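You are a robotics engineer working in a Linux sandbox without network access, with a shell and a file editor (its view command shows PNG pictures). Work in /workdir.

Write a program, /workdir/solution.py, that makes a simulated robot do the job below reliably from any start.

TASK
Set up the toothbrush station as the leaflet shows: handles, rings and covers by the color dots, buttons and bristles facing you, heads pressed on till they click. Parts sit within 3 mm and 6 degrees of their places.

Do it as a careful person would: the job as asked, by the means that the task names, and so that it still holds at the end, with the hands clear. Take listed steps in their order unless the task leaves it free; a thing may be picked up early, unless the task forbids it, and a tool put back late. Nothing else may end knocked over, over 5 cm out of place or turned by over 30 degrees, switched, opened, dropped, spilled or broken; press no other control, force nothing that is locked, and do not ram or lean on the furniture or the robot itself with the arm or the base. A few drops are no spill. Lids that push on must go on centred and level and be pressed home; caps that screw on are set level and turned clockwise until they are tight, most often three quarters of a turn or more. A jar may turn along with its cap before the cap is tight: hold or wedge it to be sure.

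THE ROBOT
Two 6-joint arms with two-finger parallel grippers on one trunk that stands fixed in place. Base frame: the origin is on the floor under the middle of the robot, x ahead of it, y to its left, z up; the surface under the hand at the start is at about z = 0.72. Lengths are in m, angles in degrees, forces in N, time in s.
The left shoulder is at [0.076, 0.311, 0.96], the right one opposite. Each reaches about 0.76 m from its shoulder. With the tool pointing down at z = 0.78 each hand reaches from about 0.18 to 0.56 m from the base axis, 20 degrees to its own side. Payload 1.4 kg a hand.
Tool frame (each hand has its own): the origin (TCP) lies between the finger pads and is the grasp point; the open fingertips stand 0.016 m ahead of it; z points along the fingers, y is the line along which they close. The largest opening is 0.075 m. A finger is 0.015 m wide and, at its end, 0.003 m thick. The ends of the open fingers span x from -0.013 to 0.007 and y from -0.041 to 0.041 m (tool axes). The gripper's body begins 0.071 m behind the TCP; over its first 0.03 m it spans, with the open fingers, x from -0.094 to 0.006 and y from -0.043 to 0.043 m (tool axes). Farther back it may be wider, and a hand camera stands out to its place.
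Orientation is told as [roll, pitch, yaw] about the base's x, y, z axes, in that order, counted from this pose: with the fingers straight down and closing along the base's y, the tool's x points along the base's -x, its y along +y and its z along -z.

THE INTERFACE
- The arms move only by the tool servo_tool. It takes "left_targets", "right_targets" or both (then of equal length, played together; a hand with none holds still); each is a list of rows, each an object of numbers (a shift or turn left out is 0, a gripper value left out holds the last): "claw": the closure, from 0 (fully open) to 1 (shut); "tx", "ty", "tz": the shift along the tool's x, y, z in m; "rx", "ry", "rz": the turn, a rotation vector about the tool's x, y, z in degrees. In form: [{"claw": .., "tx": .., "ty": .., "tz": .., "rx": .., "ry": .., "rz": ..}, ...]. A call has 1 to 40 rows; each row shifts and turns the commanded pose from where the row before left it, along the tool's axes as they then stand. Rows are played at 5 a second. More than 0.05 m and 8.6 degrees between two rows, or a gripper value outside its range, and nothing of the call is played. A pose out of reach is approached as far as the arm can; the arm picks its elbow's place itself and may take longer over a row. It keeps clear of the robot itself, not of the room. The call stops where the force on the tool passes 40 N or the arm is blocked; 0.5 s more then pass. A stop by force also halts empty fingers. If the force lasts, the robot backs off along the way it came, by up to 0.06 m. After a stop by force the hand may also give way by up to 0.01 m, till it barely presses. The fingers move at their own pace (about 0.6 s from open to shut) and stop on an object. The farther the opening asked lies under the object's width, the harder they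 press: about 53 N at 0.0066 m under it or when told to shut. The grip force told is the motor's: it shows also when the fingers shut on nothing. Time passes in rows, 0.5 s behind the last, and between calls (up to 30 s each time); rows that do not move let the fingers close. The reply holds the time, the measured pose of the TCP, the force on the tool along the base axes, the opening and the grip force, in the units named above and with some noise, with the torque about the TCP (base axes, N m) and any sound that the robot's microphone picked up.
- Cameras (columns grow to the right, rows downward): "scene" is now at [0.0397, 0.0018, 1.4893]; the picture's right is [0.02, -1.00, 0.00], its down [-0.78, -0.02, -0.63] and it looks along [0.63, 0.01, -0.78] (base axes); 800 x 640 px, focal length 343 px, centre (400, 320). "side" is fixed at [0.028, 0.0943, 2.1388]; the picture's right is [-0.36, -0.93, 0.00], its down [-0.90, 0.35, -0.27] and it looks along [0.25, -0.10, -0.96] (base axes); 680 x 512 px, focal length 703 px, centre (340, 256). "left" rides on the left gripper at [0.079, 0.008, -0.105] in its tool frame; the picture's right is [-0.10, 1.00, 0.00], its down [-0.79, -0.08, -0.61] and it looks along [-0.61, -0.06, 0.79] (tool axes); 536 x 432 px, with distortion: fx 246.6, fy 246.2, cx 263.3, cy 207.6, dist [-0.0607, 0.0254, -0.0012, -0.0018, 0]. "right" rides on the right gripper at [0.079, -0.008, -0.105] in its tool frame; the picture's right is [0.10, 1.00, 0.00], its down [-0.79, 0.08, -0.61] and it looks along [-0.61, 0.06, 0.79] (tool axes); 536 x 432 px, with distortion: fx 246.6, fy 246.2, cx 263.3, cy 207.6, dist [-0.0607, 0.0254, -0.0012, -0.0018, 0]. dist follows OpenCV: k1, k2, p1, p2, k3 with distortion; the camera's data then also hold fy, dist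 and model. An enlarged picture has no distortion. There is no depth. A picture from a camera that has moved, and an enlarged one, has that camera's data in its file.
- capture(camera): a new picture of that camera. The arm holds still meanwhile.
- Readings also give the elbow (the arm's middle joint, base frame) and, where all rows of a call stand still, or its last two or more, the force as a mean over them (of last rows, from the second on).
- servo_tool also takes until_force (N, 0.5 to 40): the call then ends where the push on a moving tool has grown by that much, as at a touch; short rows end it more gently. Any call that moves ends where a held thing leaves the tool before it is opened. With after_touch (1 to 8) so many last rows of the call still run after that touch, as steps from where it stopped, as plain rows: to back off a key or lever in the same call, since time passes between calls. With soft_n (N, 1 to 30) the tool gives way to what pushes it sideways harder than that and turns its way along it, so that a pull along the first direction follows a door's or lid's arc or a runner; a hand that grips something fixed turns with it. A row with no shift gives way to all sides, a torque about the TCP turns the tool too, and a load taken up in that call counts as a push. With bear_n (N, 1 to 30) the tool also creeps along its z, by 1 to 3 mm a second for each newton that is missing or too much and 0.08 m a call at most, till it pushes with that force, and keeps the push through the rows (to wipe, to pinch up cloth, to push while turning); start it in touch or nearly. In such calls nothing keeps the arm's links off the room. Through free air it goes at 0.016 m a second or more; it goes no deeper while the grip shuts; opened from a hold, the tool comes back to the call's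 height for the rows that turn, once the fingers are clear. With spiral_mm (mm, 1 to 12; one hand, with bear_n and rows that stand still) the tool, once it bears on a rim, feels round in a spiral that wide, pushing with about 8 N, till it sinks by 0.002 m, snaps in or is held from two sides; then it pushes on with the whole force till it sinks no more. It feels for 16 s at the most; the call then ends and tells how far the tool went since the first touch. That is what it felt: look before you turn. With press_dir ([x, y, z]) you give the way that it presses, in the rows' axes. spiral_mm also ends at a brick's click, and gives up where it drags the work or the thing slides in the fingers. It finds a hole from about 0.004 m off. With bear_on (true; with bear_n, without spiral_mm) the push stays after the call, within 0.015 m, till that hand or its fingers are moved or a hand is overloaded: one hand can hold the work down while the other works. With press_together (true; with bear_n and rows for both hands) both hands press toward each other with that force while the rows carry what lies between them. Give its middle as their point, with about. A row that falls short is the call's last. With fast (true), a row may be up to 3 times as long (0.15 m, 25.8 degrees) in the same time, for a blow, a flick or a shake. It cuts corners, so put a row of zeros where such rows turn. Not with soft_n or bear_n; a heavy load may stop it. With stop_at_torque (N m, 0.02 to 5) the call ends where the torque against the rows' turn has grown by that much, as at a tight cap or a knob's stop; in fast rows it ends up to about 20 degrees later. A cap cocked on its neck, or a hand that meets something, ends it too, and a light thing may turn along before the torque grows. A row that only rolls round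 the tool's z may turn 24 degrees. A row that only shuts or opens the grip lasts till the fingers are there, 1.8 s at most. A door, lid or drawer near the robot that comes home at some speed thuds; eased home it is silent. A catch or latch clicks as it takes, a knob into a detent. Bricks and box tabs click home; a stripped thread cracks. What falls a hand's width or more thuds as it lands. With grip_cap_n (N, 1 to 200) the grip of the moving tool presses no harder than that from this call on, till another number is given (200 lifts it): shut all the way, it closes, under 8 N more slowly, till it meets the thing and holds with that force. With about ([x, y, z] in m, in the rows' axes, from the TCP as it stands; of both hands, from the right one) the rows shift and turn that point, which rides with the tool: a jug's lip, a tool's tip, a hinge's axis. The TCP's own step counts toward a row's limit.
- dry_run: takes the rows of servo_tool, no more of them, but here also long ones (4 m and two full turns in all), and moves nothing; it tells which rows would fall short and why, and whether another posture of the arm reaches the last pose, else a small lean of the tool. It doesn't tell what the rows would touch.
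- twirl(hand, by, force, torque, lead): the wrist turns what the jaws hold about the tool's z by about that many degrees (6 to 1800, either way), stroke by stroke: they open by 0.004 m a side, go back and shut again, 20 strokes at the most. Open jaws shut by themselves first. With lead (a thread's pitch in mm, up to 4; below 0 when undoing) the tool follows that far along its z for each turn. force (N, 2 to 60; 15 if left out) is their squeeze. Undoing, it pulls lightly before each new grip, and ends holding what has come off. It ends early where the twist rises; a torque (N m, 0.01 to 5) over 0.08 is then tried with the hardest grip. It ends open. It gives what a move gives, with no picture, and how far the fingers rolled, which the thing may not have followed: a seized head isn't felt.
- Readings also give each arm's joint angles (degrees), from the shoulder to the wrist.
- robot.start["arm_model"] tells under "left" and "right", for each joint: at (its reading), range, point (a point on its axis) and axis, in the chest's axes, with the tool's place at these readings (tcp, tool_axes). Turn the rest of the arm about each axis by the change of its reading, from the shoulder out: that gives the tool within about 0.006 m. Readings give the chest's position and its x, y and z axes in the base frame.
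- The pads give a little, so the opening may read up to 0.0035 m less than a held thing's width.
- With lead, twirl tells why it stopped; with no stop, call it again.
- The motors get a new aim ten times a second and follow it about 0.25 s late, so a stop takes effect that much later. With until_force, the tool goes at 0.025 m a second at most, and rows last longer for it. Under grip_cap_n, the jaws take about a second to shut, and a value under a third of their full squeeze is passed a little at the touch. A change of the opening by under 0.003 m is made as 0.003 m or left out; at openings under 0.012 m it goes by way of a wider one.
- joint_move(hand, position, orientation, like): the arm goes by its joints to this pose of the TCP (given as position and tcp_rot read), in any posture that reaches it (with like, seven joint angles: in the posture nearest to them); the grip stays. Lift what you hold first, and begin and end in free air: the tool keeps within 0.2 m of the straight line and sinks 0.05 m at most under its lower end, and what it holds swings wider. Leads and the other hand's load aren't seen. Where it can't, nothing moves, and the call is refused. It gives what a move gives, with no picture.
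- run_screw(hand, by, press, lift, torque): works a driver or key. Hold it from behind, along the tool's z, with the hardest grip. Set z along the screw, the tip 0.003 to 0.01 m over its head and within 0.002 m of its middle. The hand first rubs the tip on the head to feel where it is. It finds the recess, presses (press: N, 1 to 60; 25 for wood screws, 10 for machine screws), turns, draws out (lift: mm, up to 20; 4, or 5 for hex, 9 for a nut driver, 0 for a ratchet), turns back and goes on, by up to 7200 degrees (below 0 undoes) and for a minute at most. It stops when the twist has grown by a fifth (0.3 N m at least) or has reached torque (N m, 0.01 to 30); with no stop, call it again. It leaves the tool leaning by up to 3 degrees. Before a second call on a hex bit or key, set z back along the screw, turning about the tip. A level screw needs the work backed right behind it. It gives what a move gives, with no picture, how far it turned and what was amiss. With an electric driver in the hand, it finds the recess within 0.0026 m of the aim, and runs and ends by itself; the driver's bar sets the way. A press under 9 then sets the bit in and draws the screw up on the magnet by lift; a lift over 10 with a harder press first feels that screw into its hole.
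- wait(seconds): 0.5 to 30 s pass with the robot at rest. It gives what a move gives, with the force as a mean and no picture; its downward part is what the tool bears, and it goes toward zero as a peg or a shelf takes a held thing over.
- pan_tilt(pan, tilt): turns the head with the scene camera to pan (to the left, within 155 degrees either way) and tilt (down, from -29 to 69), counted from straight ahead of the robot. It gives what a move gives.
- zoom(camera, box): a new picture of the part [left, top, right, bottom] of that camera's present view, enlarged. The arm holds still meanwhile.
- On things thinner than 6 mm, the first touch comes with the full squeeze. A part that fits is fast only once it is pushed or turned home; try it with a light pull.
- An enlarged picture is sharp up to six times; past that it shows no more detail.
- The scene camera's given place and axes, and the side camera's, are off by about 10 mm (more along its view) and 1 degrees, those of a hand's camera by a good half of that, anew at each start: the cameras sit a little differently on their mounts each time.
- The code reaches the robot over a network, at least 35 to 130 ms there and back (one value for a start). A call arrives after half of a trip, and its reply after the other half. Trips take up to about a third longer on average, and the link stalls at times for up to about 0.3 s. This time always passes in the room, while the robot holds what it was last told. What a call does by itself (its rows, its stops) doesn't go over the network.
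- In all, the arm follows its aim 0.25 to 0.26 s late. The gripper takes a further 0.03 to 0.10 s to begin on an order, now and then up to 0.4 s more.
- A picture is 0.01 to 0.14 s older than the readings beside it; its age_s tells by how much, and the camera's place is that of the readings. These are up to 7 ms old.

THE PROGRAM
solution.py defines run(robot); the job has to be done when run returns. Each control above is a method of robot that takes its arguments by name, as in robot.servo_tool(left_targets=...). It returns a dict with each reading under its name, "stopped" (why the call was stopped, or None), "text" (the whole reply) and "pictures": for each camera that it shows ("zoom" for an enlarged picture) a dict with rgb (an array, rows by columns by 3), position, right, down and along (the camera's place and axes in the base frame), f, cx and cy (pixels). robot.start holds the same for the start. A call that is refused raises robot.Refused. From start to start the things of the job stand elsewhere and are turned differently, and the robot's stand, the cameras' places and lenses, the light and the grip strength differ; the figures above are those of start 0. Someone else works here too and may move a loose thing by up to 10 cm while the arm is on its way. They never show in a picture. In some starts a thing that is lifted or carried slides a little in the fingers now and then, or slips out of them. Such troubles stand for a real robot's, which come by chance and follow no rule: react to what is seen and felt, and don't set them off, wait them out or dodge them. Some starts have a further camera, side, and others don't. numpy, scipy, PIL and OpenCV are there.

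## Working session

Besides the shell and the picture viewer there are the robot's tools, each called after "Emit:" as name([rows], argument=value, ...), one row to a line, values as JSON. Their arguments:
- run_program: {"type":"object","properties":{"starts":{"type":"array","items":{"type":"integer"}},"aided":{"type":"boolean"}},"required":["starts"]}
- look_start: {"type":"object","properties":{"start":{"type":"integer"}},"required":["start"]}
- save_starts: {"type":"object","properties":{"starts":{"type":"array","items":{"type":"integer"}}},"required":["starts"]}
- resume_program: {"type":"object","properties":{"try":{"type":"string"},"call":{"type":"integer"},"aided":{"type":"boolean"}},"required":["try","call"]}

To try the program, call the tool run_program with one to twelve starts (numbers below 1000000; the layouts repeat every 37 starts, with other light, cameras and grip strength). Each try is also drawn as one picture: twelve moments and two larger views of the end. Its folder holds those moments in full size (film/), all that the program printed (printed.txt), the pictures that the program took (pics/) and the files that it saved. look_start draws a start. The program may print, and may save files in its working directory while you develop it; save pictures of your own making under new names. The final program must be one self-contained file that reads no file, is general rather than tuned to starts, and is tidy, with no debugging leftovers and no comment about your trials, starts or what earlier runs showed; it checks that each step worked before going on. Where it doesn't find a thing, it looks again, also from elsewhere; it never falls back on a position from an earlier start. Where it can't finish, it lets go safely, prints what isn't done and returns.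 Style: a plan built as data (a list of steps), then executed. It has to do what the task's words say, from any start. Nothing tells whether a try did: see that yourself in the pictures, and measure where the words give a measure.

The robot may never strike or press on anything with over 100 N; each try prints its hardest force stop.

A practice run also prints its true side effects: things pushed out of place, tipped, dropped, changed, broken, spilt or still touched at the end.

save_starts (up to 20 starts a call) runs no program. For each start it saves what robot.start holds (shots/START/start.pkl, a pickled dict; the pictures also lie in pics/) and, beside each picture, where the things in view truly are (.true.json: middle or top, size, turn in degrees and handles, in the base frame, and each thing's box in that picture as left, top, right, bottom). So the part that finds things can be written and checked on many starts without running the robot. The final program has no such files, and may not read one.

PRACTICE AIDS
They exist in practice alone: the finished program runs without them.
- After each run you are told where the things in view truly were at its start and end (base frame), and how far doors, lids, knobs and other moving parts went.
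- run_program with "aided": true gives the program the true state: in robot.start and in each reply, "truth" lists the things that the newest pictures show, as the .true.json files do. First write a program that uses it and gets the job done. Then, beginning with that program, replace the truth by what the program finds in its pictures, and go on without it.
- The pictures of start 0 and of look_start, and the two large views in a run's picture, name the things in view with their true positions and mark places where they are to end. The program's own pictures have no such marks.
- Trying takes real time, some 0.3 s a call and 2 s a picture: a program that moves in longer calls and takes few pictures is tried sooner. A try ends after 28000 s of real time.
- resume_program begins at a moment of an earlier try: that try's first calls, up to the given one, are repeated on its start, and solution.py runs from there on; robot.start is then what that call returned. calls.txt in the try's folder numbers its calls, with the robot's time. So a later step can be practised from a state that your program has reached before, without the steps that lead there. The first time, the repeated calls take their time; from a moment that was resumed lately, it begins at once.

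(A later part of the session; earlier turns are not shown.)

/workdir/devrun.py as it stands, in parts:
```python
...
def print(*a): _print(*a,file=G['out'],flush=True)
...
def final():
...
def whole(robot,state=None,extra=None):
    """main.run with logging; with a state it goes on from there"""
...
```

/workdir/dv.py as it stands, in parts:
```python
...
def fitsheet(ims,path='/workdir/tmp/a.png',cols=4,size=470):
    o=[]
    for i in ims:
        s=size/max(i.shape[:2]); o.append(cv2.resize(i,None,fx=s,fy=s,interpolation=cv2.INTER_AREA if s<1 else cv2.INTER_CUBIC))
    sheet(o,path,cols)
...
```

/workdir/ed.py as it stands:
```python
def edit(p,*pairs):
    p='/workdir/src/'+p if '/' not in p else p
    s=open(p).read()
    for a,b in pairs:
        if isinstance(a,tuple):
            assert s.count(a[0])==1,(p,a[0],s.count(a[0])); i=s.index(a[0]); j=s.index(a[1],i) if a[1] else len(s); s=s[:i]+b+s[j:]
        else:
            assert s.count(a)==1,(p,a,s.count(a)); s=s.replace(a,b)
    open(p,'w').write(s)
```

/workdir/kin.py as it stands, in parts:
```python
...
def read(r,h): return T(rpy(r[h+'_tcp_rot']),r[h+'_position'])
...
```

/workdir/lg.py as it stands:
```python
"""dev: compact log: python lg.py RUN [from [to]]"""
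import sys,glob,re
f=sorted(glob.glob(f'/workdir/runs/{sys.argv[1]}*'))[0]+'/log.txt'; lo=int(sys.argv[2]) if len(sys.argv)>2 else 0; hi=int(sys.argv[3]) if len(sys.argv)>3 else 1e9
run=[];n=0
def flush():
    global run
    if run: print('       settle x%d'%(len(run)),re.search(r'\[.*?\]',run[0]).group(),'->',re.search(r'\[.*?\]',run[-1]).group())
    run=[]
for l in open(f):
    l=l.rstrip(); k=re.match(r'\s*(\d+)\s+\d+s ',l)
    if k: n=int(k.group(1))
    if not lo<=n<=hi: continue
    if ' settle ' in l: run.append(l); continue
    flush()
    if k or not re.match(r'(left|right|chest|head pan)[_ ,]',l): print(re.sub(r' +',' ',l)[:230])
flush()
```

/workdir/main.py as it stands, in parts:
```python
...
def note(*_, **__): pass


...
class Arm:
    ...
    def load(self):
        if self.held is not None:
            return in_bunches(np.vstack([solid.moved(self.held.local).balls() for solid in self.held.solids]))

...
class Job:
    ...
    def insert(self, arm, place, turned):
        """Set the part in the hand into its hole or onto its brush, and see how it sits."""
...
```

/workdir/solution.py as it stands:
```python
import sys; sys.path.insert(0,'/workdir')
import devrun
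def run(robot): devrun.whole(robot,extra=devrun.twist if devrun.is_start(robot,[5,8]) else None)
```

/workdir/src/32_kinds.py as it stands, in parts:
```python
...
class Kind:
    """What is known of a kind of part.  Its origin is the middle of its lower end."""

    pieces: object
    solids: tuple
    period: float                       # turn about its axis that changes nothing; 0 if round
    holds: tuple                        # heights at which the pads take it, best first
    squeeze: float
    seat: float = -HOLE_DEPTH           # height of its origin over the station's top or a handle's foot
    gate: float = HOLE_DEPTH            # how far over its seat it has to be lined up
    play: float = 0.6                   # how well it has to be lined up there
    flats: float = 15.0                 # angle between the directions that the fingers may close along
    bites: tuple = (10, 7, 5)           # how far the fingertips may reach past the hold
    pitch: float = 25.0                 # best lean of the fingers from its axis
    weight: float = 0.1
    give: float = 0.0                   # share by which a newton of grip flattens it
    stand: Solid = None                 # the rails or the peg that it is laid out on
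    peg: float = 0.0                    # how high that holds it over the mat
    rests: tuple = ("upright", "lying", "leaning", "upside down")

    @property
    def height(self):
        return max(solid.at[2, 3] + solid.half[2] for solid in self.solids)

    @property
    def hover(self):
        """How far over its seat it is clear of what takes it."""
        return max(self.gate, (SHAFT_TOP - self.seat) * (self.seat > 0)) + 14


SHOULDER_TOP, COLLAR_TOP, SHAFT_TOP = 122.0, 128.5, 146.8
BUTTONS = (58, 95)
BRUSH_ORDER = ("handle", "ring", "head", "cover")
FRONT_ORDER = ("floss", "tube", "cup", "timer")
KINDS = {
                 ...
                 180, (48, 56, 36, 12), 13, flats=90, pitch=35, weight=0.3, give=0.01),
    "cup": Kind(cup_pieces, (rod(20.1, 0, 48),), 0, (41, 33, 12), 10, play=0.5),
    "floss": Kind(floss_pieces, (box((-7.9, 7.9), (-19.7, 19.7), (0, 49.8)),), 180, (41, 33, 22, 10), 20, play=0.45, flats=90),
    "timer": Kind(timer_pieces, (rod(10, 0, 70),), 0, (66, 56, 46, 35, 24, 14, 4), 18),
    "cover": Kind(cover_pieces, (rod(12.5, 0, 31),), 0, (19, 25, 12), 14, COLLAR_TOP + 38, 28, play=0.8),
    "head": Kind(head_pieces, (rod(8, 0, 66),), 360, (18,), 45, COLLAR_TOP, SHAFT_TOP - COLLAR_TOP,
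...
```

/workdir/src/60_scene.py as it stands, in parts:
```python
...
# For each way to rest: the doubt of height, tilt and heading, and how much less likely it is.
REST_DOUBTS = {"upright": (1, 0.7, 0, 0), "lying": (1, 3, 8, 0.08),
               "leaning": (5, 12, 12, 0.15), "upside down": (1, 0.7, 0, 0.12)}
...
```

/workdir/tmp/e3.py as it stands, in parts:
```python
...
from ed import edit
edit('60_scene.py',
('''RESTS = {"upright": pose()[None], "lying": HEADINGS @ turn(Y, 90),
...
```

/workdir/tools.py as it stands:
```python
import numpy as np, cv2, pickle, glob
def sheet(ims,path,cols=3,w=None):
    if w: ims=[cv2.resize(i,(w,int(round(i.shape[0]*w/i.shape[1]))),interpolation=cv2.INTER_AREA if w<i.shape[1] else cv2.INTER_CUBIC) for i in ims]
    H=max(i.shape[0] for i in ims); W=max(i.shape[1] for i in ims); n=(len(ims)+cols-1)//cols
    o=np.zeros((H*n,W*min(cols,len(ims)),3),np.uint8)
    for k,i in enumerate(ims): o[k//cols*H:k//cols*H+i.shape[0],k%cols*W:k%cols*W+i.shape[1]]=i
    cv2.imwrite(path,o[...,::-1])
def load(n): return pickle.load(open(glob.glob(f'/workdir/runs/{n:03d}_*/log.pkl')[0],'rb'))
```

View /workdir/tmp/a.png

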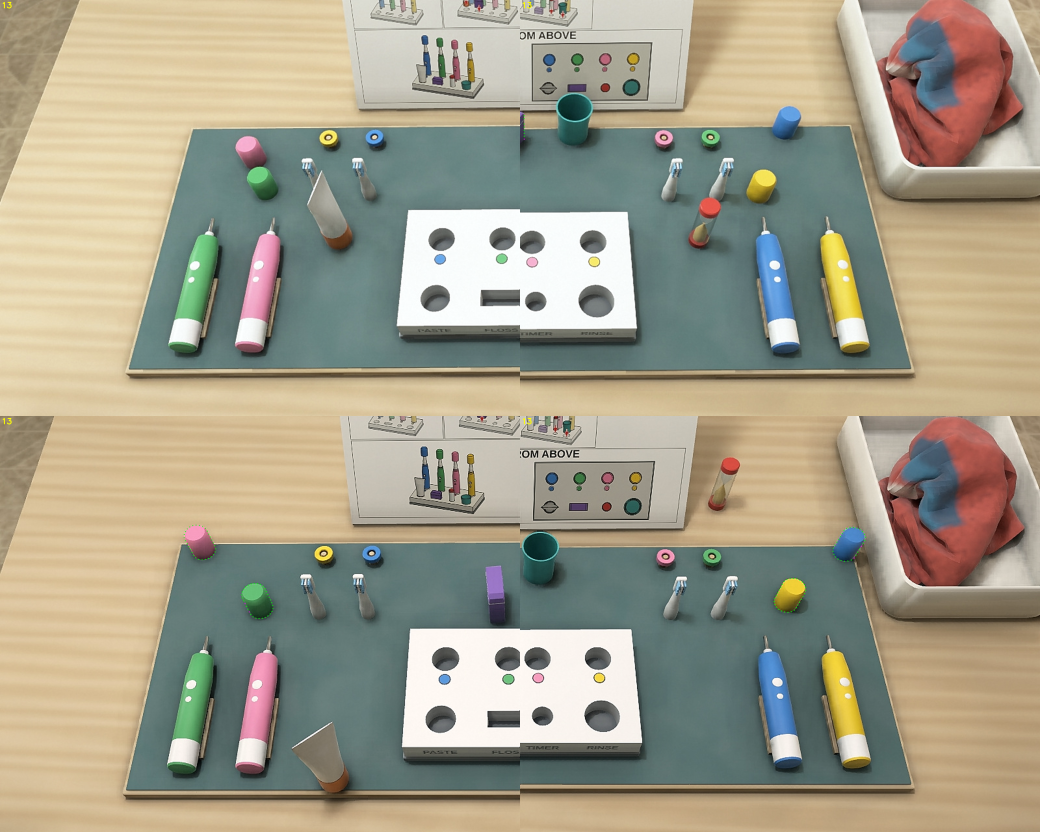

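```bash
cd /workdir && python - <<'EOF'
from ed import edit
edit('32_kinds.py',
('''rests: tuple = ("upright", "lying", "leaning", "upside down")''','''rests: tuple = ("upright", "lying", "leaning")'''),
('''BUTTONS = (58, 95)
''','''BUTTONS = (58, 95)
ANY_REST = (*Kind.rests, "upside down")
'''),
("(41, 33, 12), 10, play=0.5)","(41, 33, 12), 10, play=0.5, rests=ANY_REST)"),
("(66, 56, 46, 35, 24, 14, 4), 18)","(66, 56, 46, 35, 24, 14, 4), 18, rests=ANY_REST)"),
("COLLAR_TOP + 38, 28, play=0.8)","COLLAR_TOP + 38, 28, play=0.8, rests=ANY_REST)"))
edit('60_scene.py',('"lying": (1, 3, 8, 0.08)','"lying": (1, 3, 8, 0.11)'))
EOF
python build.py; grep -n "yellow cover" runs/024_start5/log.txt | grep -v " look " | cut -c1-170 | sed -n 2,12p; python lg.py 024_start14 385 520 | cut -c1-150 | grep -vE "settle|travel" | head -70
```

```text
253: 357   489s SURVEY yellow cover gone from [ 141. -298.  -14.] at [  71. -254.  -18.] tilt 90
550: 716   897s == saved yellow cover
551: 718   897s GRASP yellow cover right cost 14.2 pitch -70 side 180 z 18 open 39  cpu 75
560: 730   915s gripped yellow cover 23.9 13.9
562: 732   918s put yellow cover 8.7 home [30.0 -93.0 144.5] 105.0
571: 742   930s lined up yellow cover [0.4 0.0 3.0 -0.1 0.4 0.3]
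573: 745   932s lowered yellow cover [0.5 0.7 -3.9 1.1 0.3 0.3]
576: 747   936s seated yellow cover [-0.7 -0.5 0.4 0.4 0.3 0.4] [2.1, -0.7, 1.1]
578: 753   943s placed yellow cover [-0.0  0.2  0.3  0.1 -0.5 105.4]
625: 803  1000s review yellow cover 100.0 [0.4  0.5  0.1  0.6  0.3 105.4]
778: 990  1242s review yellow cover 100.0 [0.4  0.5  0.2  0.7  0.3 105.4]
 394 517s look st 1.00/611 pink ring 0.98/60 pink handle 0.68/142 | tool [0.2 -0.4 -1.5 -0.0 0.2 0.1] pink ring [-0.0 -0.3 0.3 -0.1 -0.3 0.0] pink han
 402 525s look st 0.99/615 pink ring 0.98/60 pink handle 0.63/148 | tool [-0.4 -1.0 -0.5 0.1 0.1 0.1] pink ring [-0.0 -0.2 0.1 -0.1 -0.1 0.0] pink han
 410 532s look st 1.00/611 pink ring 0.98/60 pink handle 0.72/146 | tool [1.0 -0.1 -0.4 -0.1 0.3 0.1] pink ring [-0.0 -0.1 0.0 0.1 -0.1 -0.0] pink han
 415 536s look st 1.00/596 pink ring 0.98/48 pink handle 0.91/115 | tool [0.7 0.8 1.1 -0.0 -0.0 -0.1] pink ring [-0.0 -0.1 0.0 -0.0 -0.0 0.0] pink han
 423 544s look st 1.00/599 pink ring 0.96/48 pink handle 0.92/113 | tool [-0.8 0.6 0.3 0.0 -0.3 -0.1] pink ring [0.0 -0.0 0.0 -0.0 -0.1 -0.0] pink han
 428 548s look st 1.00/593 pink ring 0.92/52 pink handle 0.91/149 | tool [-0.0 1.0 -0.2 -0.1 -0.1 -0.1] pink ring [-0.0 -0.0 -0.0 -0.0 -0.0 0.0] pink 
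 431 549s look st 0.99/607 pink ring 0.93/52 pink handle 0.91/152 | tool [0.1 0.0 0.0 0.0 -0.0 -0.1] pink ring [-0.0 -0.0 0.0 0.0 -0.0 -0.0] pink hand
 431 549s lined up pink ring [-0.3 0.7 2.5 -0.1 -0.6 0.1]
 436 554s look st 1.00/527 pink ring 0.93/52 pink handle 0.92/143 | tool [-0.8 -0.6 -0.2 0.1 -0.1 0.0] pink ring [-0.0 -0.0 0.0 -0.1 -0.0 0.0] pink ha
 436 554s lowered pink ring [-0.4 0.4 1.1 -0.2 -0.8 0.1]
 445 563s look st 1.00/622 pink ring 0.94/51 pink handle 0.92/151 | tool [0.7 -0.0 0.4 0.0 0.1 -0.0] pink ring [-0.0 -0.0 -0.0 0.1 -0.1 -0.0] pink han
 453 571s look st 0.99/618 pink ring 0.93/51 pink handle 0.89/150 | tool [0.1 0.1 -0.1 -0.0 0.0 0.0] pink ring [0.0 -0.0 0.0 -0.0 -0.0 0.0] pink handl
 456 572s look st 1.00/619 pink ring 0.93/51 pink handle 0.93/155 | tool [0.1 -0.1 0.1 0.0 0.0 -0.0] pink ring [0.0 0.0 0.0 -0.0 -0.0 0.0] pink handle
 456 572s lined up pink ring [-0.2 0.4 2.2 -0.2 -0.8 0.5]
 461 578s look st 1.00/541 pink ring 0.93/51 pink handle 0.89/149 | tool [-0.1 1.0 -0.6 -0.1 -0.1 -0.0] pink ring [-0.0 0.0 -0.0 0.0 0.0 0.0] pink han
 461 578s lowered pink ring [-0.2 0.8 1.1 -0.1 -0.7 0.6]
 466 581s look st 1.00/600 pink ring 0.94/51 pink handle 0.93/149 | tool [0.1 -0.5 0.2 0.1 0.0 0.0] pink ring [-0.0 -0.1 0.0 0.0 -0.0 -0.0] pink handl
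 466 581s lined up pink ring [0.3 0.4 2.7 0.0 -0.5 -0.7]
 471 586s look st 1.00/524 pink ring 0.95/51 pink handle 0.93/144 | tool [0.1 0.3 -0.4 -0.1 0.0 0.0] pink ring [0.0 0.0 0.0 0.1 -0.1 -0.0] pink handle
 471 586s lowered pink ring [0.2 1.0 1.1 0.1 -0.5 -0.7]
 471 586s TROUBLE the pink ring doesn't go in
 473 590s put pink ring 1.2 home [30.6 -30.2 99.9] -60.0
 477 593s look st 1.00/709 pink ring 0.98/59 pink handle 0.97/210 | tool [0.1 0.2 0.3 0.0 -0.1 -0.1] pink ring [-0.0 -0.2 0.1 -0.4 0.2 0.0] pink handl
 484 601s look st 1.00/610 pink ring 0.95/52 pink handle 0.94/165 | tool [0.3 0.3 -0.1 -0.1 0.1 0.0] pink ring [-0.0 -0.1 0.0 -0.0 -0.0 -0.0] pink han
 488 604s look st 1.00/629 pink ring 0.99/47 pink handle 0.94/169 | tool [-0.1 -0.2 -0.0 0.0 0.0 0.0] pink ring [-0.0 0.0 -0.0 0.1 0.0 -0.0] pink hand
 496 611s look st 1.00/597 pink ring 0.98/47 pink handle 0.96/165 | tool [0.1 -0.2 0.4 0.0 0.0 0.0] pink ring [-0.0 -0.0 0.0 0.0 -0.0 -0.0] pink handl
 504 619s look st 1.00/602 pink ring 0.22/52 pink handle 0.89/159 | tool [0.1 -0.2 0.0 0.0 0.0 0.0] pink ring [-0.0 -0.0 -0.1 -0.0 0.0 0.0] pink handl
 504 619s look st 1.00/602 pink ring 0.91/53 pink handle 0.95/148 | tool [0.1 -0.2 0.0 0.0 0.0 0.0] pink ring [-0.4 -1.5 -2.3 -0.2 0.4 0.0] pink handl
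 510 624s look st 1.00/608 pink ring 0.95/52 pink handle 0.94/162 | tool [-0.1 -0.0 -0.2 0.0 0.0 0.1] pink ring [0.0 0.1 -0.0 0.0 0.0 -0.0] pink handl
 510 624s lined up pink ring [0.1 0.7 4.4 0.2 0.3 -2.0]
 515 629s look st 1.00/528 pink ring 0.89/47 pink handle 0.90/143 | tool [0.1 0.6 -0.5 -0.0 -0.1 0.0] pink ring [0.0 0.1 -0.0 0.2 -0.1 -0.0] pink hand
 515 629s lowered pink ring [0.5 0.4 -1.0 0.0 0.0 -2.1]
```

```bash
cd /workdir && cat > build.py <<'EOF'
"""dev: joins src/*.py into main.py; final.py is the same without the notes"""
import glob,re
s=''.join(open(f).read() for f in sorted(glob.glob('/workdir/src/*.py'))).rstrip()+'\n'
open('/workdir/main.py','w').write(s)
s=re.sub(r'def note\(.*?\n\n\n','',s,flags=re.S,count=1)
s=re.sub(r'(?m)^ *note\(.*\n','',s)
assert 'note(' not in s
open('/workdir/final.py','w').write(s); compile(s,'final.py','exec')
EOF
python build.py; sed -n 1,45p final.py; awk 'length>120{n++} END{print n" lines over 120"}' final.py; python -m pyflakes final.py 2>&1 | head; cp solution.py tmp/solution_dev.py; cp final.py solution.py
```

```text
"""Sets up the toothbrush station with two arms and their cameras.

Lengths are in mm, angles in degrees, forces in N.  Poses are 4x4 matrices in the
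station's frame: origin in the middle of its top, x away from the robot, z up.
"""
from contextlib import contextmanager, suppress
from dataclasses import dataclass
from functools import partial
from itertools import groupby, product

import cv2
import numpy as np
from scipy.optimize import linear_sum_assignment
from scipy.sparse.csgraph import dijkstra
from scipy.spatial import ConvexHull

cv2.setNumThreads(1)


class Trouble(Exception):
    """An action did not work out; its step may be tried again."""


# ---------------------------------------------------------------- rigid motions

X, Y, Z = np.eye(3)


def pose(rotation=np.eye(3), position=(0, 0, 0)):
    rotation, position = np.asarray(rotation), np.asarray(position)
    result = np.zeros(np.broadcast_shapes(rotation.shape[:-2], position.shape[:-1]) + (4, 4))
    result[..., :3, :3] = rotation
    result[..., :3, 3] = position
    result[..., 3, 3] = 1
    return result


def shift(x=0.0, y=0.0, z=0.0):
    return pose(position=np.stack(np.broadcast_arrays(x, y, z), -1))


def turn(axis, degrees):
    """Rotation about a unit axis; an array of angles gives an array of poses."""
    angle = np.radians(degrees)[..., None, None]
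    skew = np.array([[0, -axis[2], axis[1]], [axis[2], 0, -axis[0]], [-axis[1], axis[0], 0]])
24 lines over 120
python3.13: No module named pyflakes
```

Emit:
run_program(starts=[45,50])

```text
start 45: the program ran to its end; ended at 1340 s after 1102 calls; force stops 0; side effects: none; picture: runs/025_start45/film.png
truly, at the start (base frame, m): blue toothbrush handle middle [0.4, -0.294, 0.745], turned -90.0 degrees; blue name ring middle [0.579, 0.16, 0.743], turned -90.0 degrees; blue bristle cover middle [0.594, -0.407, 0.747], turned 114.0 degrees; green toothbrush handle middle [0.401, 0.321, 0.745], turned -90.0 degrees; green name ring middle [0.579, -0.252, 0.743], turned -90.0 degrees; green bristle cover middle [0.517, 0.275, 0.747], turned -90.0 degrees; pink toothbrush handle middle [0.401, 0.256, 0.745], turned -90.0 degrees; pink name ring middle [0.579, -0.2, 0.743], turned -90.0 degrees; pink bristle cover middle [0.594, 0.349, 0.747], turned -4.0 degrees; yellow toothbrush handle middle [0.4, -0.361, 0.745], turned -90.0 degrees; yellow name ring middle [0.579, 0.212, 0.743], turned -90.0 degrees; yellow bristle cover middle [0.525, -0.329, 0.747], turned -167.0 degrees; small toothpaste tube middle [0.322, 0.177, 0.781], turned -52.0 degrees; purple floss case middle [0.517, 0.025, 0.757], turned 5.0 degrees; red sand timer middle [0.675, -0.275, 0.755], turned -120.0 degrees; teal rinse cup middle [0.567, -0.057, 0.756], turned 79.0 degrees
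truly, at the end (base frame, m): blue toothbrush handle middle [0.437, 0.073, 0.813], turned -89.0 degrees; blue name ring middle [0.437, 0.073, 0.865], turned -95.0 degrees; blue bristle cover middle [0.437, 0.073, 0.922], turned -171.0 degrees; green toothbrush handle middle [0.437, 0.011, 0.813], turned -90.0 degrees; green name ring middle [0.437, 0.011, 0.865], turned -68.0 degrees; green bristle cover middle [0.437, 0.01, 0.923], turned -151.0 degrees; pink toothbrush handle middle [0.437, -0.052, 0.813], turned -91.0 degrees; pink name ring middle [0.436, -0.052, 0.865], turned -92.0 degrees; pink bristle cover middle [0.437, -0.052, 0.923], turned -64.0 degrees; yellow toothbrush handle middle [0.437, -0.112, 0.813], turned -87.0 degrees; yellow name ring middle [0.437, -0.112, 0.865], turned -101.0 degrees; yellow bristle cover middle [0.437, -0.112, 0.922], turned -106.0 degrees; small toothpaste tube middle [0.371, 0.075, 0.789], turned -90.0 degrees; purple floss case middle [0.371, 0.01, 0.765], turned 90.0 degrees; red sand timer middle [0.37, -0.054, 0.775], turned -111.0 degrees; teal rinse cup middle [0.371, -0.113, 0.764], turned 34.0 degrees
The station is set up.

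start 50: the program ran to its end; ended at 1425 s after 1207 calls; force stops 0; side effects: none; picture: runs/025_start50/film.png
truly, at the start (base frame, m): blue toothbrush handle middle [0.45, -0.344, 0.745], turned -90.0 degrees; blue name ring middle [0.629, 0.11, 0.743], turned -90.0 degrees; blue bristle cover middle [0.582, -0.429, 0.747], turned 39.0 degrees; green toothbrush handle middle [0.451, 0.271, 0.745], turned -90.0 degrees; green name ring middle [0.629, -0.302, 0.743], turned -90.0 degrees; green bristle cover middle [0.555, 0.24, 0.747], turned 178.0 degrees; pink toothbrush handle middle [0.451, 0.206, 0.745], turned -90.0 degrees; pink name ring middle [0.629, -0.25, 0.743], turned -90.0 degrees; pink bristle cover middle [0.592, 0.365, 0.732], turned 3.0 degrees; yellow toothbrush handle middle [0.45, -0.411, 0.745], turned -90.0 degrees; yellow name ring middle [0.629, 0.162, 0.743], turned -90.0 degrees; yellow bristle cover middle [0.567, -0.365, 0.747], turned -90.0 degrees; small toothpaste tube middle [0.451, 0.133, 0.781], turned -173.0 degrees; purple floss case middle [0.623, -0.173, 0.757], turned 110.0 degrees; red sand timer middle [0.377, -0.23, 0.767], turned -37.0 degrees; teal rinse cup middle [0.637, -0.039, 0.756], turned -123.0 degrees
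truly, at the end (base frame, m): blue toothbrush handle middle [0.487, 0.023, 0.813], turned -89.0 degrees; blue name ring middle [0.487, 0.023, 0.865], turned -120.0 degrees; blue bristle cover middle [0.488, 0.023, 0.923], turned 54.0 degrees; green toothbrush handle middle [0.487, -0.039, 0.813], turned -90.0 degrees; green name ring middle [0.487, -0.039, 0.865], turned -93.0 degrees; green bristle cover middle [0.486, -0.038, 0.923], turned 163.0 degrees; pink toothbrush handle middle [0.487, -0.101, 0.813], turned -90.0 degrees; pink name ring middle [0.487, -0.101, 0.865], turned -96.0 degrees; pink bristle cover middle [0.487, -0.102, 0.922], turned -76.0 degrees; yellow toothbrush handle middle [0.487, -0.163, 0.813], turned -91.0 degrees; yellow name ring middle [0.487, -0.163, 0.865], turned -60.0 degrees; yellow bristle cover middle [0.488, -0.163, 0.923], turned -63.0 degrees; small toothpaste tube middle [0.421, 0.025, 0.789], turned 90.0 degrees; purple floss case middle [0.421, -0.04, 0.765], turned 89.0 degrees; red sand timer middle [0.421, -0.104, 0.775], turned -66.0 degrees; teal rinse cup middle [0.42, -0.163, 0.764], turned -168.0 degrees
Working on the tube: the tube doesn't go in.
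Working on the tube: the tube doesn't go in.
Working on the tube: the tube doesn't go in.
The station is set up.
```

```bash
cd /workdir && cp tmp/solution_dev.py solution.py; ls runs/025_start50; ls runs/025_start50/pics | tail -3; ls runs/025_start50/pics | wc -l; sed -n '1,3p;1000,1004p' runs/025_start50/calls.txt | cut -c1-250; ls runs/025_start50/film
```

```text
calls.txt
film
film.png
pics
printed.txt
solution.py
996_zoom.png
997_zoom.json
997_zoom.png
946
1 0.1 s capture
2 0.1 s capture
3 1.0 s joint_move
1000 1214.4 s zoom
1001 1214.5 s zoom
1002 1215.6 s servo_tool
1003 1218.5 s servo_tool
1004 1219.3 s joint_move
00_0s.png
01_45s.png
02_93s.png
03_138s.png
04_231s.png
05_333s.png
06_520s.png
07_712s.png
08_876s.png
09_1027s.png
10_1266s.png
11_1425s.png
```

View /workdir/runs/025_start50/film.png

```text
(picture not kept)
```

```bash
cd /workdir && python - <<'EOF'
import glob,cv2,json,os
from dv import *
F=sorted(glob.glob('runs/025_start50/pics/*_zoom.png'),key=lambda p:int(os.path.basename(p).split('_')[0]))
N=[int(os.path.basename(p).split('_')[0]) for p in F]
sel=[(n,p) for n,p in zip(N,F) if 880<n<1110 and json.load(open(p[:-3]+'json'))['position'][2]<1.2]
print([n for n,_ in sel]); ims=[]
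for n,p in sel[::2][:24]:
    i=cv2.imread(p)[...,::-1].copy(); cv2.putText(i,str(n),(4,40),0,1.3,(255,255,0),3); ims.append(i)
fitsheet(ims,cols=6,size=260)
EOF
```

```text
[883, 886, 889, 896, 906, 909, 916, 919, 927, 932, 938, 941, 946, 951, 954, 959, 963, 968, 974, 980, 983, 987, 993, 996, 1001, 1006, 1011, 1015, 1021, 1026, 1031, 1036, 1042, 1056, 1063, 1066, 1071, 1074, 1079, 1083, 1088, 1092, 1097, 1101, 1104]
```

View /workdir/tmp/a.png

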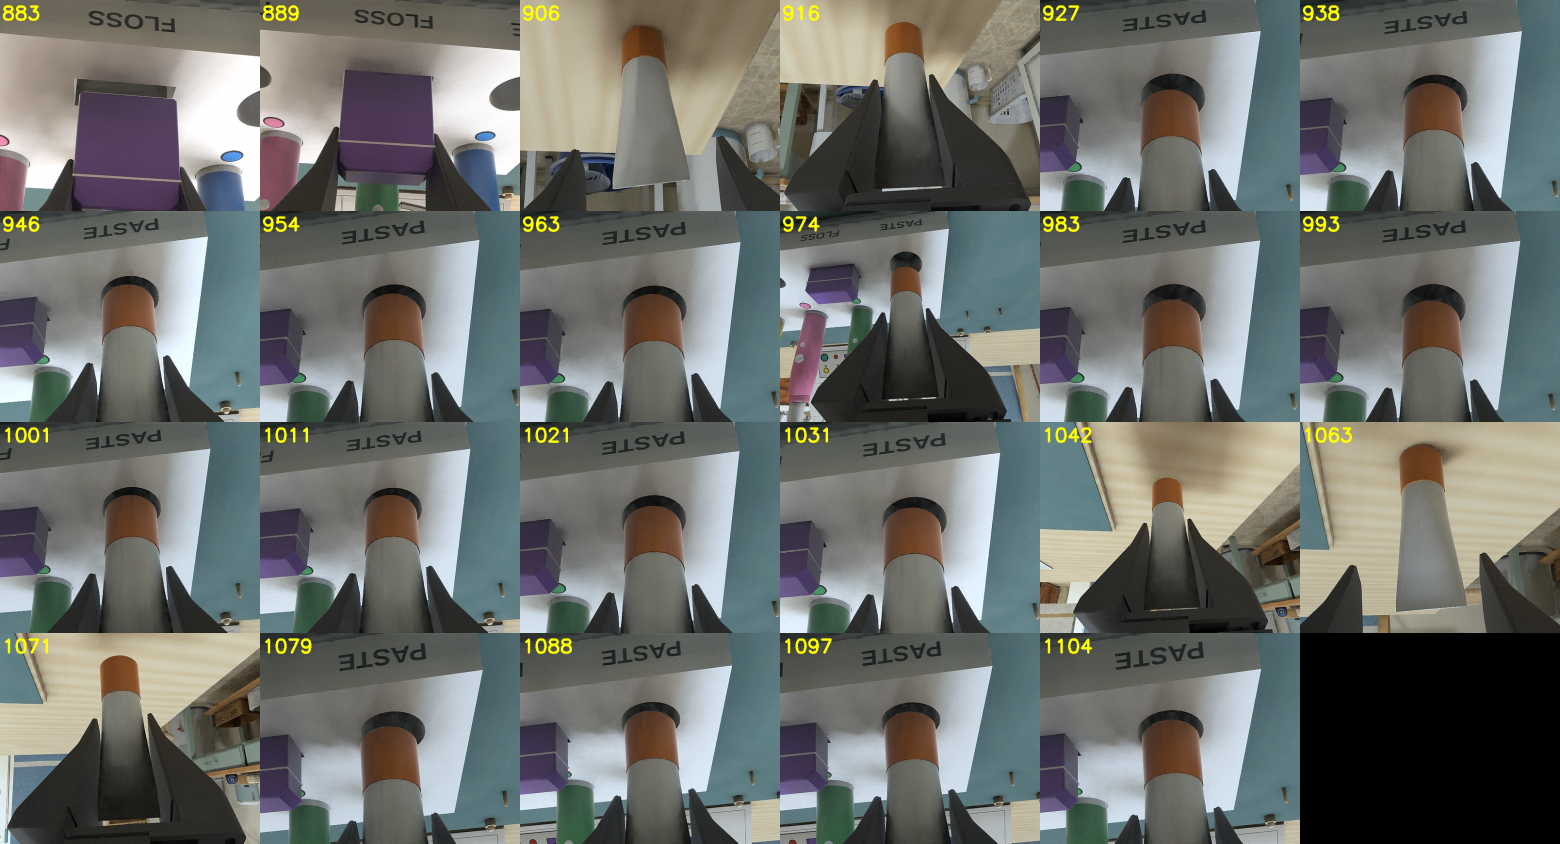

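```bash
cd /workdir && cat > solution.py <<'EOF'
import sys; sys.path.insert(0,'/workdir')
import devrun
def run(robot): devrun.whole(robot)
EOF
cp solution.py tmp/solution_dev.py
```

```text
(no output)
```

Emit:
run_program(starts=[50,15,16,17,18,19], aided=true)

```text
start 50: the program ran to its end; ended at 1560 s after 1354 calls; force stops 0; side effects: none; picture: runs/026_start50/film.png
truly, at the start (base frame, m): blue toothbrush handle middle [0.45, -0.344, 0.745], turned -90.0 degrees; blue name ring middle [0.629, 0.11, 0.743], turned -90.0 degrees; blue bristle cover middle [0.582, -0.429, 0.747], turned 39.0 degrees; green toothbrush handle middle [0.451, 0.271, 0.745], turned -90.0 degrees; green name ring middle [0.629, -0.302, 0.743], turned -90.0 degrees; green bristle cover middle [0.555, 0.24, 0.747], turned 178.0 degrees; pink toothbrush handle middle [0.451, 0.206, 0.745], turned -90.0 degrees; pink name ring middle [0.629, -0.25, 0.743], turned -90.0 degrees; pink bristle cover middle [0.592, 0.365, 0.732], turned 3.0 degrees; yellow toothbrush handle middle [0.45, -0.411, 0.745], turned -90.0 degrees; yellow name ring middle [0.629, 0.162, 0.743], turned -90.0 degrees; yellow bristle cover middle [0.567, -0.365, 0.747], turned -90.0 degrees; small toothpaste tube middle [0.451, 0.133, 0.781], turned -173.0 degrees; purple floss case middle [0.623, -0.173, 0.757], turned 110.0 degrees; red sand timer middle [0.377, -0.23, 0.767], turned -37.0 degrees; teal rinse cup middle [0.637, -0.039, 0.756], turned -123.0 degrees
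truly, at the end (base frame, m): blue toothbrush handle middle [0.487, 0.023, 0.813], turned -88.0 degrees; blue name ring middle [0.487, 0.023, 0.865], turned -119.0 degrees; blue bristle cover middle [0.486, 0.023, 0.922], turned 61.0 degrees; green toothbrush handle middle [0.487, -0.039, 0.813], turned -92.0 degrees; green name ring middle [0.487, -0.039, 0.865], turned -93.0 degrees; green bristle cover middle [0.486, -0.038, 0.922], turned 174.0 degrees; pink toothbrush handle middle [0.487, -0.101, 0.813], turned -91.0 degrees; pink name ring middle [0.487, -0.101, 0.865], turned -98.0 degrees; pink bristle cover middle [0.487, -0.102, 0.923], turned -76.0 degrees; yellow toothbrush handle middle [0.487, -0.163, 0.813], turned -90.0 degrees; yellow name ring middle [0.487, -0.163, 0.865], turned -54.0 degrees; yellow bristle cover middle [0.487, -0.163, 0.923], turned -53.0 degrees; small toothpaste tube middle [0.422, 0.024, 0.789], turned -89.0 degrees; purple floss case middle [0.421, -0.041, 0.765], turned 89.0 degrees; red sand timer middle [0.421, -0.104, 0.775], turned -53.0 degrees; teal rinse cup middle [0.421, -0.164, 0.764], turned 174.0 degrees
The station is set up.

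start 15: the program ran to its end; ended at 1474 s after 1148 calls; force stops 0; side effects: none; picture: runs/026_start15/film.png
truly, at the start (base frame, m): blue toothbrush handle middle [0.3, -0.294, 0.745], turned -90.0 degrees; blue name ring middle [0.479, 0.16, 0.743], turned -90.0 degrees; blue bristle cover middle [0.535, -0.412, 0.733], turned 90.0 degrees; green toothbrush handle middle [0.301, 0.321, 0.745], turned -90.0 degrees; green name ring middle [0.479, -0.252, 0.743], turned -90.0 degrees; green bristle cover middle [0.417, 0.275, 0.747], turned -90.0 degrees; pink toothbrush handle middle [0.301, 0.256, 0.745], turned -90.0 degrees; pink name ring middle [0.479, -0.2, 0.743], turned -90.0 degrees; pink bristle cover middle [0.446, 0.33, 0.747], turned -46.0 degrees; yellow toothbrush handle middle [0.3, -0.361, 0.745], turned -90.0 degrees; yellow name ring middle [0.479, 0.212, 0.743], turned -90.0 degrees; yellow bristle cover middle [0.461, -0.309, 0.747], turned 178.0 degrees; small toothpaste tube middle [0.223, 0.17, 0.781], turned 150.0 degrees; purple floss case middle [0.495, -0.086, 0.757], turned 74.0 degrees; red sand timer middle [0.574, -0.257, 0.755], turned 134.0 degrees; teal rinse cup middle [0.318, -0.232, 0.756], turned -23.0 degrees
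truly, at the end (base frame, m): blue toothbrush handle middle [0.337, 0.073, 0.813], turned -89.0 degrees; blue name ring middle [0.337, 0.073, 0.865], turned -102.0 degrees; blue bristle cover middle [0.337, 0.075, 0.923], turned 92.0 degrees; green toothbrush handle middle [0.337, 0.011, 0.813], turned -89.0 degrees; green name ring middle [0.337, 0.011, 0.865], turned -11.0 degrees; green bristle cover middle [0.338, 0.01, 0.923], turned -163.0 degrees; pink toothbrush handle middle [0.337, -0.052, 0.813], turned -89.0 degrees; pink name ring middle [0.337, -0.051, 0.865], turned -38.0 degrees; pink bristle cover middle [0.336, -0.051, 0.922], turned -105.0 degrees; yellow toothbrush handle middle [0.337, -0.114, 0.813], turned -87.0 degrees; yellow name ring middle [0.337, -0.114, 0.865], turned -137.0 degrees; yellow bristle cover middle [0.337, -0.113, 0.924], turned -135.0 degrees; small toothpaste tube middle [0.271, 0.075, 0.789], turned 91.0 degrees; purple floss case middle [0.27, 0.009, 0.765], turned 90.0 degrees; red sand timer middle [0.271, -0.054, 0.775], turned 149.0 degrees; teal rinse cup middle [0.271, -0.113, 0.764], turned 11.0 degrees
The station is set up.

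start 16: the program ran to its end; ended at 1501 s after 1188 calls; force stops 0; side effects: none; picture: runs/026_start16/film.png
truly, at the start (base frame, m): blue toothbrush handle middle [0.3, -0.344, 0.745], turned -90.0 degrees; blue name ring middle [0.479, 0.11, 0.743], turned -90.0 degrees; blue bristle cover middle [0.465, -0.39, 0.747], turned -109.0 degrees; green toothbrush handle middle [0.301, 0.271, 0.745], turned -90.0 degrees; green name ring middle [0.479, -0.302, 0.743], turned -90.0 degrees; green bristle cover middle [0.439, 0.252, 0.747], turned -108.0 degrees; pink toothbrush handle middle [0.301, 0.206, 0.745], turned -90.0 degrees; pink name ring middle [0.479, -0.25, 0.743], turned -90.0 degrees; pink bristle cover middle [0.47, 0.327, 0.747], turned -143.0 degrees; yellow toothbrush handle middle [0.3, -0.411, 0.745], turned -90.0 degrees; yellow name ring middle [0.479, 0.162, 0.743], turned -90.0 degrees; yellow bristle cover middle [0.422, -0.344, 0.747], turned 93.0 degrees; small toothpaste tube middle [0.226, 0.13, 0.781], turned -86.0 degrees; purple floss case middle [0.472, -0.062, 0.757], turned 119.0 degrees; red sand timer middle [0.248, -0.249, 0.767], turned 144.0 degrees; teal rinse cup middle [0.423, -0.194, 0.756], turned -134.0 degrees
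truly, at the end (base frame, m): blue toothbrush handle middle [0.337, 0.023, 0.813], turned -89.0 degrees; blue name ring middle [0.338, 0.023, 0.865], turned -120.0 degrees; blue bristle cover middle [0.337, 0.023, 0.922], turned -18.0 degrees; green toothbrush handle middle [0.337, -0.039, 0.813], turned -89.0 degrees; green name ring middle [0.337, -0.039, 0.865], turned -3.0 degrees; green bristle cover middle [0.337, -0.04, 0.922], turned -165.0 degrees; pink toothbrush handle middle [0.337, -0.101, 0.813], turned -90.0 degrees; pink name ring middle [0.337, -0.101, 0.865], turned -31.0 degrees; pink bristle cover middle [0.337, -0.102, 0.923], turned 141.0 degrees; yellow toothbrush handle middle [0.337, -0.163, 0.813], turned -87.0 degrees; yellow name ring middle [0.338, -0.163, 0.865], turned -140.0 degrees; yellow bristle cover middle [0.337, -0.161, 0.923], turned 141.0 degrees; small toothpaste tube middle [0.271, 0.025, 0.789], turned -88.0 degrees; purple floss case middle [0.27, -0.039, 0.765], turned 90.0 degrees; red sand timer middle [0.271, -0.104, 0.775], turned 160.0 degrees; teal rinse cup middle [0.271, -0.163, 0.764], turned -119.0 degrees
The station is set up.

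start 17: the program ran to its end; ended at 1205 s after 983 calls; force stops 0; side effects: none; picture: runs/026_start17/film.png
truly, at the start (base frame, m): blue toothbrush handle middle [0.35, -0.294, 0.745], turned -90.0 degrees; blue name ring middle [0.529, 0.16, 0.743], turned -90.0 degrees; blue bristle cover middle [0.553, -0.331, 0.747], turned 18.0 degrees; green toothbrush handle middle [0.351, 0.321, 0.745], turned -90.0 degrees; green name ring middle [0.529, -0.252, 0.743], turned -90.0 degrees; green bristle cover middle [0.467, 0.275, 0.747], turned -90.0 degrees; pink toothbrush handle middle [0.351, 0.256, 0.745], turned -90.0 degrees; pink name ring middle [0.529, -0.2, 0.743], turned -90.0 degrees; pink bristle cover middle [0.493, 0.335, 0.747], turned 100.0 degrees; yellow toothbrush handle middle [0.35, -0.361, 0.745], turned -90.0 degrees; yellow name ring middle [0.529, 0.212, 0.743], turned -90.0 degrees; yellow bristle cover middle [0.467, -0.315, 0.747], turned -90.0 degrees; small toothpaste tube middle [0.323, 0.185, 0.781], turned -135.0 degrees; purple floss case middle [0.327, -0.203, 0.757], turned 107.0 degrees; red sand timer middle [0.583, -0.154, 0.756], turned -61.0 degrees; teal rinse cup middle [0.518, 0.084, 0.756], turned 102.0 degrees
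truly, at the end (base frame, m): blue toothbrush handle middle [0.387, 0.073, 0.813], turned -89.0 degrees; blue name ring middle [0.387, 0.073, 0.865], turned -106.0 degrees; blue bristle cover middle [0.388, 0.073, 0.923], turned 79.0 degrees; green toothbrush handle middle [0.387, 0.011, 0.813], turned -90.0 degrees; green name ring middle [0.387, 0.011, 0.865], turned -18.0 degrees; green bristle cover middle [0.387, 0.011, 0.923], turned -163.0 degrees; pink toothbrush handle middle [0.386, -0.051, 0.813], turned -89.0 degrees; pink name ring middle [0.386, -0.051, 0.865], turned -74.0 degrees; pink bristle cover middle [0.387, -0.051, 0.923], turned 41.0 degrees; yellow toothbrush handle middle [0.387, -0.113, 0.813], turned -90.0 degrees; yellow name ring middle [0.387, -0.113, 0.865], turned -148.0 degrees; yellow bristle cover middle [0.387, -0.113, 0.922], turned -45.0 degrees; small toothpaste tube middle [0.321, 0.075, 0.789], turned -92.0 degrees; purple floss case middle [0.32, 0.01, 0.765], turned 90.0 degrees; red sand timer middle [0.321, -0.054, 0.775], turned 61.0 degrees; teal rinse cup middle [0.321, -0.114, 0.764], turned 88.0 degrees
The station is set up.

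start 18: the program ran to its end; ended at 1465 s after 1272 calls; force stops 0; side effects: none; picture: runs/026_start18/film.png
truly, at the start (base frame, m): blue toothbrush handle middle [0.4, -0.294, 0.745], turned -90.0 degrees; blue name ring middle [0.579, 0.16, 0.743], turned -90.0 degrees; blue bristle cover middle [0.563, -0.347, 0.747], turned -137.0 degrees; green toothbrush handle middle [0.401, 0.321, 0.745], turned -90.0 degrees; green name ring middle [0.579, -0.252, 0.743], turned -90.0 degrees; green bristle cover middle [0.517, 0.275, 0.747], turned -90.0 degrees; pink toothbrush handle middle [0.401, 0.256, 0.745], turned -90.0 degrees; pink name ring middle [0.579, -0.2, 0.743], turned -90.0 degrees; pink bristle cover middle [0.564, 0.379, 0.747], turned 165.0 degrees; yellow toothbrush handle middle [0.4, -0.361, 0.745], turned -90.0 degrees; yellow name ring middle [0.579, 0.212, 0.743], turned -90.0 degrees; yellow bristle cover middle [0.501, -0.313, 0.747], turned 3.0 degrees; small toothpaste tube middle [0.416, 0.199, 0.781], turned -155.0 degrees; purple floss case middle [0.569, 0.109, 0.757], turned 51.0 degrees; red sand timer middle [0.392, -0.243, 0.767], turned -80.0 degrees; teal rinse cup middle [0.523, -0.053, 0.756], turned -27.0 degrees
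truly, at the end (base frame, m): blue toothbrush handle middle [0.437, 0.073, 0.813], turned -90.0 degrees; blue name ring middle [0.438, 0.074, 0.865], turned -67.0 degrees; blue bristle cover middle [0.437, 0.073, 0.922], turned -119.0 degrees; green toothbrush handle middle [0.437, 0.011, 0.813], turned -89.0 degrees; green name ring middle [0.437, 0.011, 0.865], turned -44.0 degrees; green bristle cover middle [0.437, 0.011, 0.923], turned -164.0 degrees; pink toothbrush handle middle [0.437, -0.051, 0.813], turned -90.0 degrees; pink name ring middle [0.437, -0.051, 0.865], turned -65.0 degrees; pink bristle cover middle [0.437, -0.052, 0.922], turned 106.0 degrees; yellow toothbrush handle middle [0.437, -0.113, 0.813], turned -88.0 degrees; yellow name ring middle [0.437, -0.113, 0.865], turned -127.0 degrees; yellow bristle cover middle [0.437, -0.112, 0.923], turned 50.0 degrees; small toothpaste tube middle [0.371, 0.075, 0.789], turned 94.0 degrees; purple floss case middle [0.371, 0.01, 0.765], turned 90.0 degrees; red sand timer middle [0.371, -0.055, 0.775], turned -80.0 degrees; teal rinse cup middle [0.37, -0.113, 0.764], turned -101.0 degrees
The station is set up.

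start 19: the program ran to its end; ended at 1477 s after 1201 calls; force stops 0; side effects: none; picture: runs/026_start19/film.png
truly, at the start (base frame, m): blue toothbrush handle middle [0.4, -0.294, 0.745], turned -90.0 degrees; blue name ring middle [0.579, 0.16, 0.743], turned -90.0 degrees; blue bristle cover middle [0.596, -0.403, 0.747], turned 158.0 degrees; green toothbrush handle middle [0.401, 0.321, 0.745], turned -90.0 degrees; green name ring middle [0.579, -0.252, 0.743], turned -90.0 degrees; green bristle cover middle [0.517, 0.275, 0.747], turned -90.0 degrees; pink toothbrush handle middle [0.401, 0.256, 0.745], turned -90.0 degrees; pink name ring middle [0.579, -0.2, 0.743], turned -90.0 degrees; pink bristle cover middle [0.595, 0.31, 0.747], turned -131.0 degrees; yellow toothbrush handle middle [0.4, -0.36, 0.745], turned -90.0 degrees; yellow name ring middle [0.579, 0.212, 0.743], turned -90.0 degrees; yellow bristle cover middle [0.546, -0.311, 0.747], turned -92.0 degrees; small toothpaste tube middle [0.392, 0.173, 0.781], turned -15.0 degrees; purple floss case middle [0.555, 0.032, 0.757], turned 51.0 degrees; red sand timer middle [0.502, 0.022, 0.767], turned 31.0 degrees; teal rinse cup middle [0.427, -0.241, 0.756], turned 82.0 degrees
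truly, at the end (base frame, m): blue toothbrush handle middle [0.437, 0.073, 0.813], turned -90.0 degrees; blue name ring middle [0.437, 0.073, 0.865], turned -90.0 degrees; blue bristle cover middle [0.437, 0.074, 0.922], turned -83.0 degrees; green toothbrush handle middle [0.438, 0.011, 0.813], turned -88.0 degrees; green name ring middle [0.438, 0.01, 0.865], turned -49.0 degrees; green bristle cover middle [0.438, 0.012, 0.923], turned -167.0 degrees; pink toothbrush handle middle [0.437, -0.052, 0.813], turned -90.0 degrees; pink name ring middle [0.437, -0.052, 0.865], turned -81.0 degrees; pink bristle cover middle [0.438, -0.052, 0.923], turned -176.0 degrees; yellow toothbrush handle middle [0.437, -0.113, 0.813], turned -90.0 degrees; yellow name ring middle [0.436, -0.113, 0.865], turned -110.0 degrees; yellow bristle cover middle [0.437, -0.113, 0.922], turned -48.0 degrees; small toothpaste tube middle [0.372, 0.075, 0.789], turned 92.0 degrees; purple floss case middle [0.371, 0.01, 0.765], turned -90.0 degrees; red sand timer middle [0.372, -0.055, 0.775], turned 33.0 degrees; teal rinse cup middle [0.37, -0.113, 0.764], turned 81.0 degrees
The station is set up.
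```

```bash
cd /workdir; python sm.py 026 | cut -c1-170
```

```text
== 026_start15
64 put green handle 16.3 upright [75 540 -42] 0
138 put yellow handle 16.3 upright [ 0 -540 -42] -15
207 put pink handle 18.3 upright [-75 540 -42] 15
279 put blue handle 18 upright [-75 -540 -42] -15
 HEADS green ? (handle 1.0; believed 4 1); pink ? (handle 1.0; believed -3 0); blue ? (handle 1.0; believed 2 2); yellow ? (handle 3.0; believed -2 2)
700 put blue cover 31.2 lying [-75 -540 -42] 15.1
764 SURVEY pink cover gone from [139. 350. -14.] at [ 57. 313. -15.] tilt 0
765 TROUBLE the pink cover has moved
963 put tube 15.8 upright [0 540 -42] 105
1032 put cup 15.4 upright [-75 -540 -42] -75
1100 SURVEY timer at [ 267. -237. -7.] tilt 0
 FINAL ca:180 ha:1 ha:1 ha:1 ha:3
 cpu 94 mem 191
== 026_start16
62 put green handle 16.1 upright [75 540 -42] 0
144 put yellow handle 16.3 upright [-75 -540 -42] -15
215 put pink handle 16.7 upright [75 540 -42] 0
291 put blue handle 16.6 upright [-75 -540 -42] -15
405 astray [0.1 -0.4 1.6 -0.8 0.3 -0.1]
 HEADS green ? (handle 1.0; believed 3 1); pink ? (handle 0.0; believed -0 -1); yellow ? (handle 3.0; believed -1 2); blue ? (handle 1.0; believed 2 1)
1047 SURVEY tube at [-35. 95. 28.] tilt 1
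1085 AGAIN tube after [0.6 -0.2 -0.2 0.2 0.1 3.2]
 FINAL ca:180 ha:1 ha:1 ha:0 ha:3
 cpu 92 mem 190
== 026_start17
58 SURVEY timer UNSEEN
67 put timer 17.1 upright [-75 -540 -42] 0
 HEADS green ? (handle 0.0; believed 3 0); pink ? (handle 1.0; believed 2 0); yellow ? (handle 0.0; believed -2 -0); blue ? (handle 1.0; believed 2 1)
787 put floss 15.4 upright [75 540 -42] -60
933 SURVEY timer UNSEEN
 FINAL ca:180 ha:1 ha:0 ha:1 ha:0
 cpu 76 mem 181
== 026_start18
154 put tube 15.4 upright [-75 462 -42] -150
389 SURVEY blue cover gone from [ 156. -327. -14.] at [ 80. -336. -14.] tilt 0
442 astray [0.0 0.4 -1.7 -0.1 -0.0 -0.0]
636 TROUBLE the green head doesn't go in
699 put green head 29.2 upright [75 540 -42] 15
 HEADS blue ? (handle 0.0; believed 4 1); pink ? (handle 1.0; believed -1 1); yellow ? (handle 2.0; believed -4 1); green ? (handle 1.0; believed 1 1)
1078 TROUBLE the floss doesn't go in
1132 SURVEY tube at [-80. 459. 8.] tilt 1
 FINAL ca:180 ha:0 ha:1 ha:0 ha:2
 cpu 83 mem 181
== 026_start19
61 put timer 15.4 upright [0 540 -42] -165
92 put floss 15.4 upright [-75 -540 -42] -150
365 SURVEY green cover gone from [110. 295. -15.] at [ 93. 347. -15.] tilt 0
 HEADS pink ? (handle 0.0; believed -0 0); yellow ? (handle 0.0; believed -1 -0); blue ? (handle 0.0; believed 2 -0); green ? (handle 2.0; believed -2 
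991 TROUBLE the tube doesn't go in
1046 put tube 16 upright [75 462 -42] -165
1098 AGAIN tube after [0.5 -0.1 0.8 -2.7 0.3 171.1]
 FINAL ca:0 ha:0 ha:2 ha:0 ha:0
 cpu 82 mem 181
== 026_start50
64 put cup 15.5 upright [-75 -540 -42] -105
391 put tube 15.4 upright [-75 540 -42] 120
 HEADS green ? (handle -2.0; believed 2 -2); yellow ? (handle 0.0; believed -3 -1); blue ? (handle 2.0; believed 1 2); pink ? (handle -1.0; believed 1 
815 review green cover 85.2 [0.8 0.6 -0.3 -0.5 -4.2 14.3]
930 TROUBLE the tube doesn't go in
992 put tube 20.1 upright [0 462 -42] -165
1090 TROUBLE the tube doesn't go in
1157 put tube 24.7 upright [0 462 -42] -165
1297 review green cover 93.3 [1.6 0.5 -0.3 -0.6 -5.7 14.3]
1299 review floss 100.0 [ 0.7 0.9 0.0 2.2 3.6 -179.7]
1346 review floss 100.0 [ 1.4 0.8 0.2 3.6 3.3 -179.5]
 FINAL ca:179 ha:2 ha:-2 ha:-1 ha:0
 cpu 90 mem 180
```

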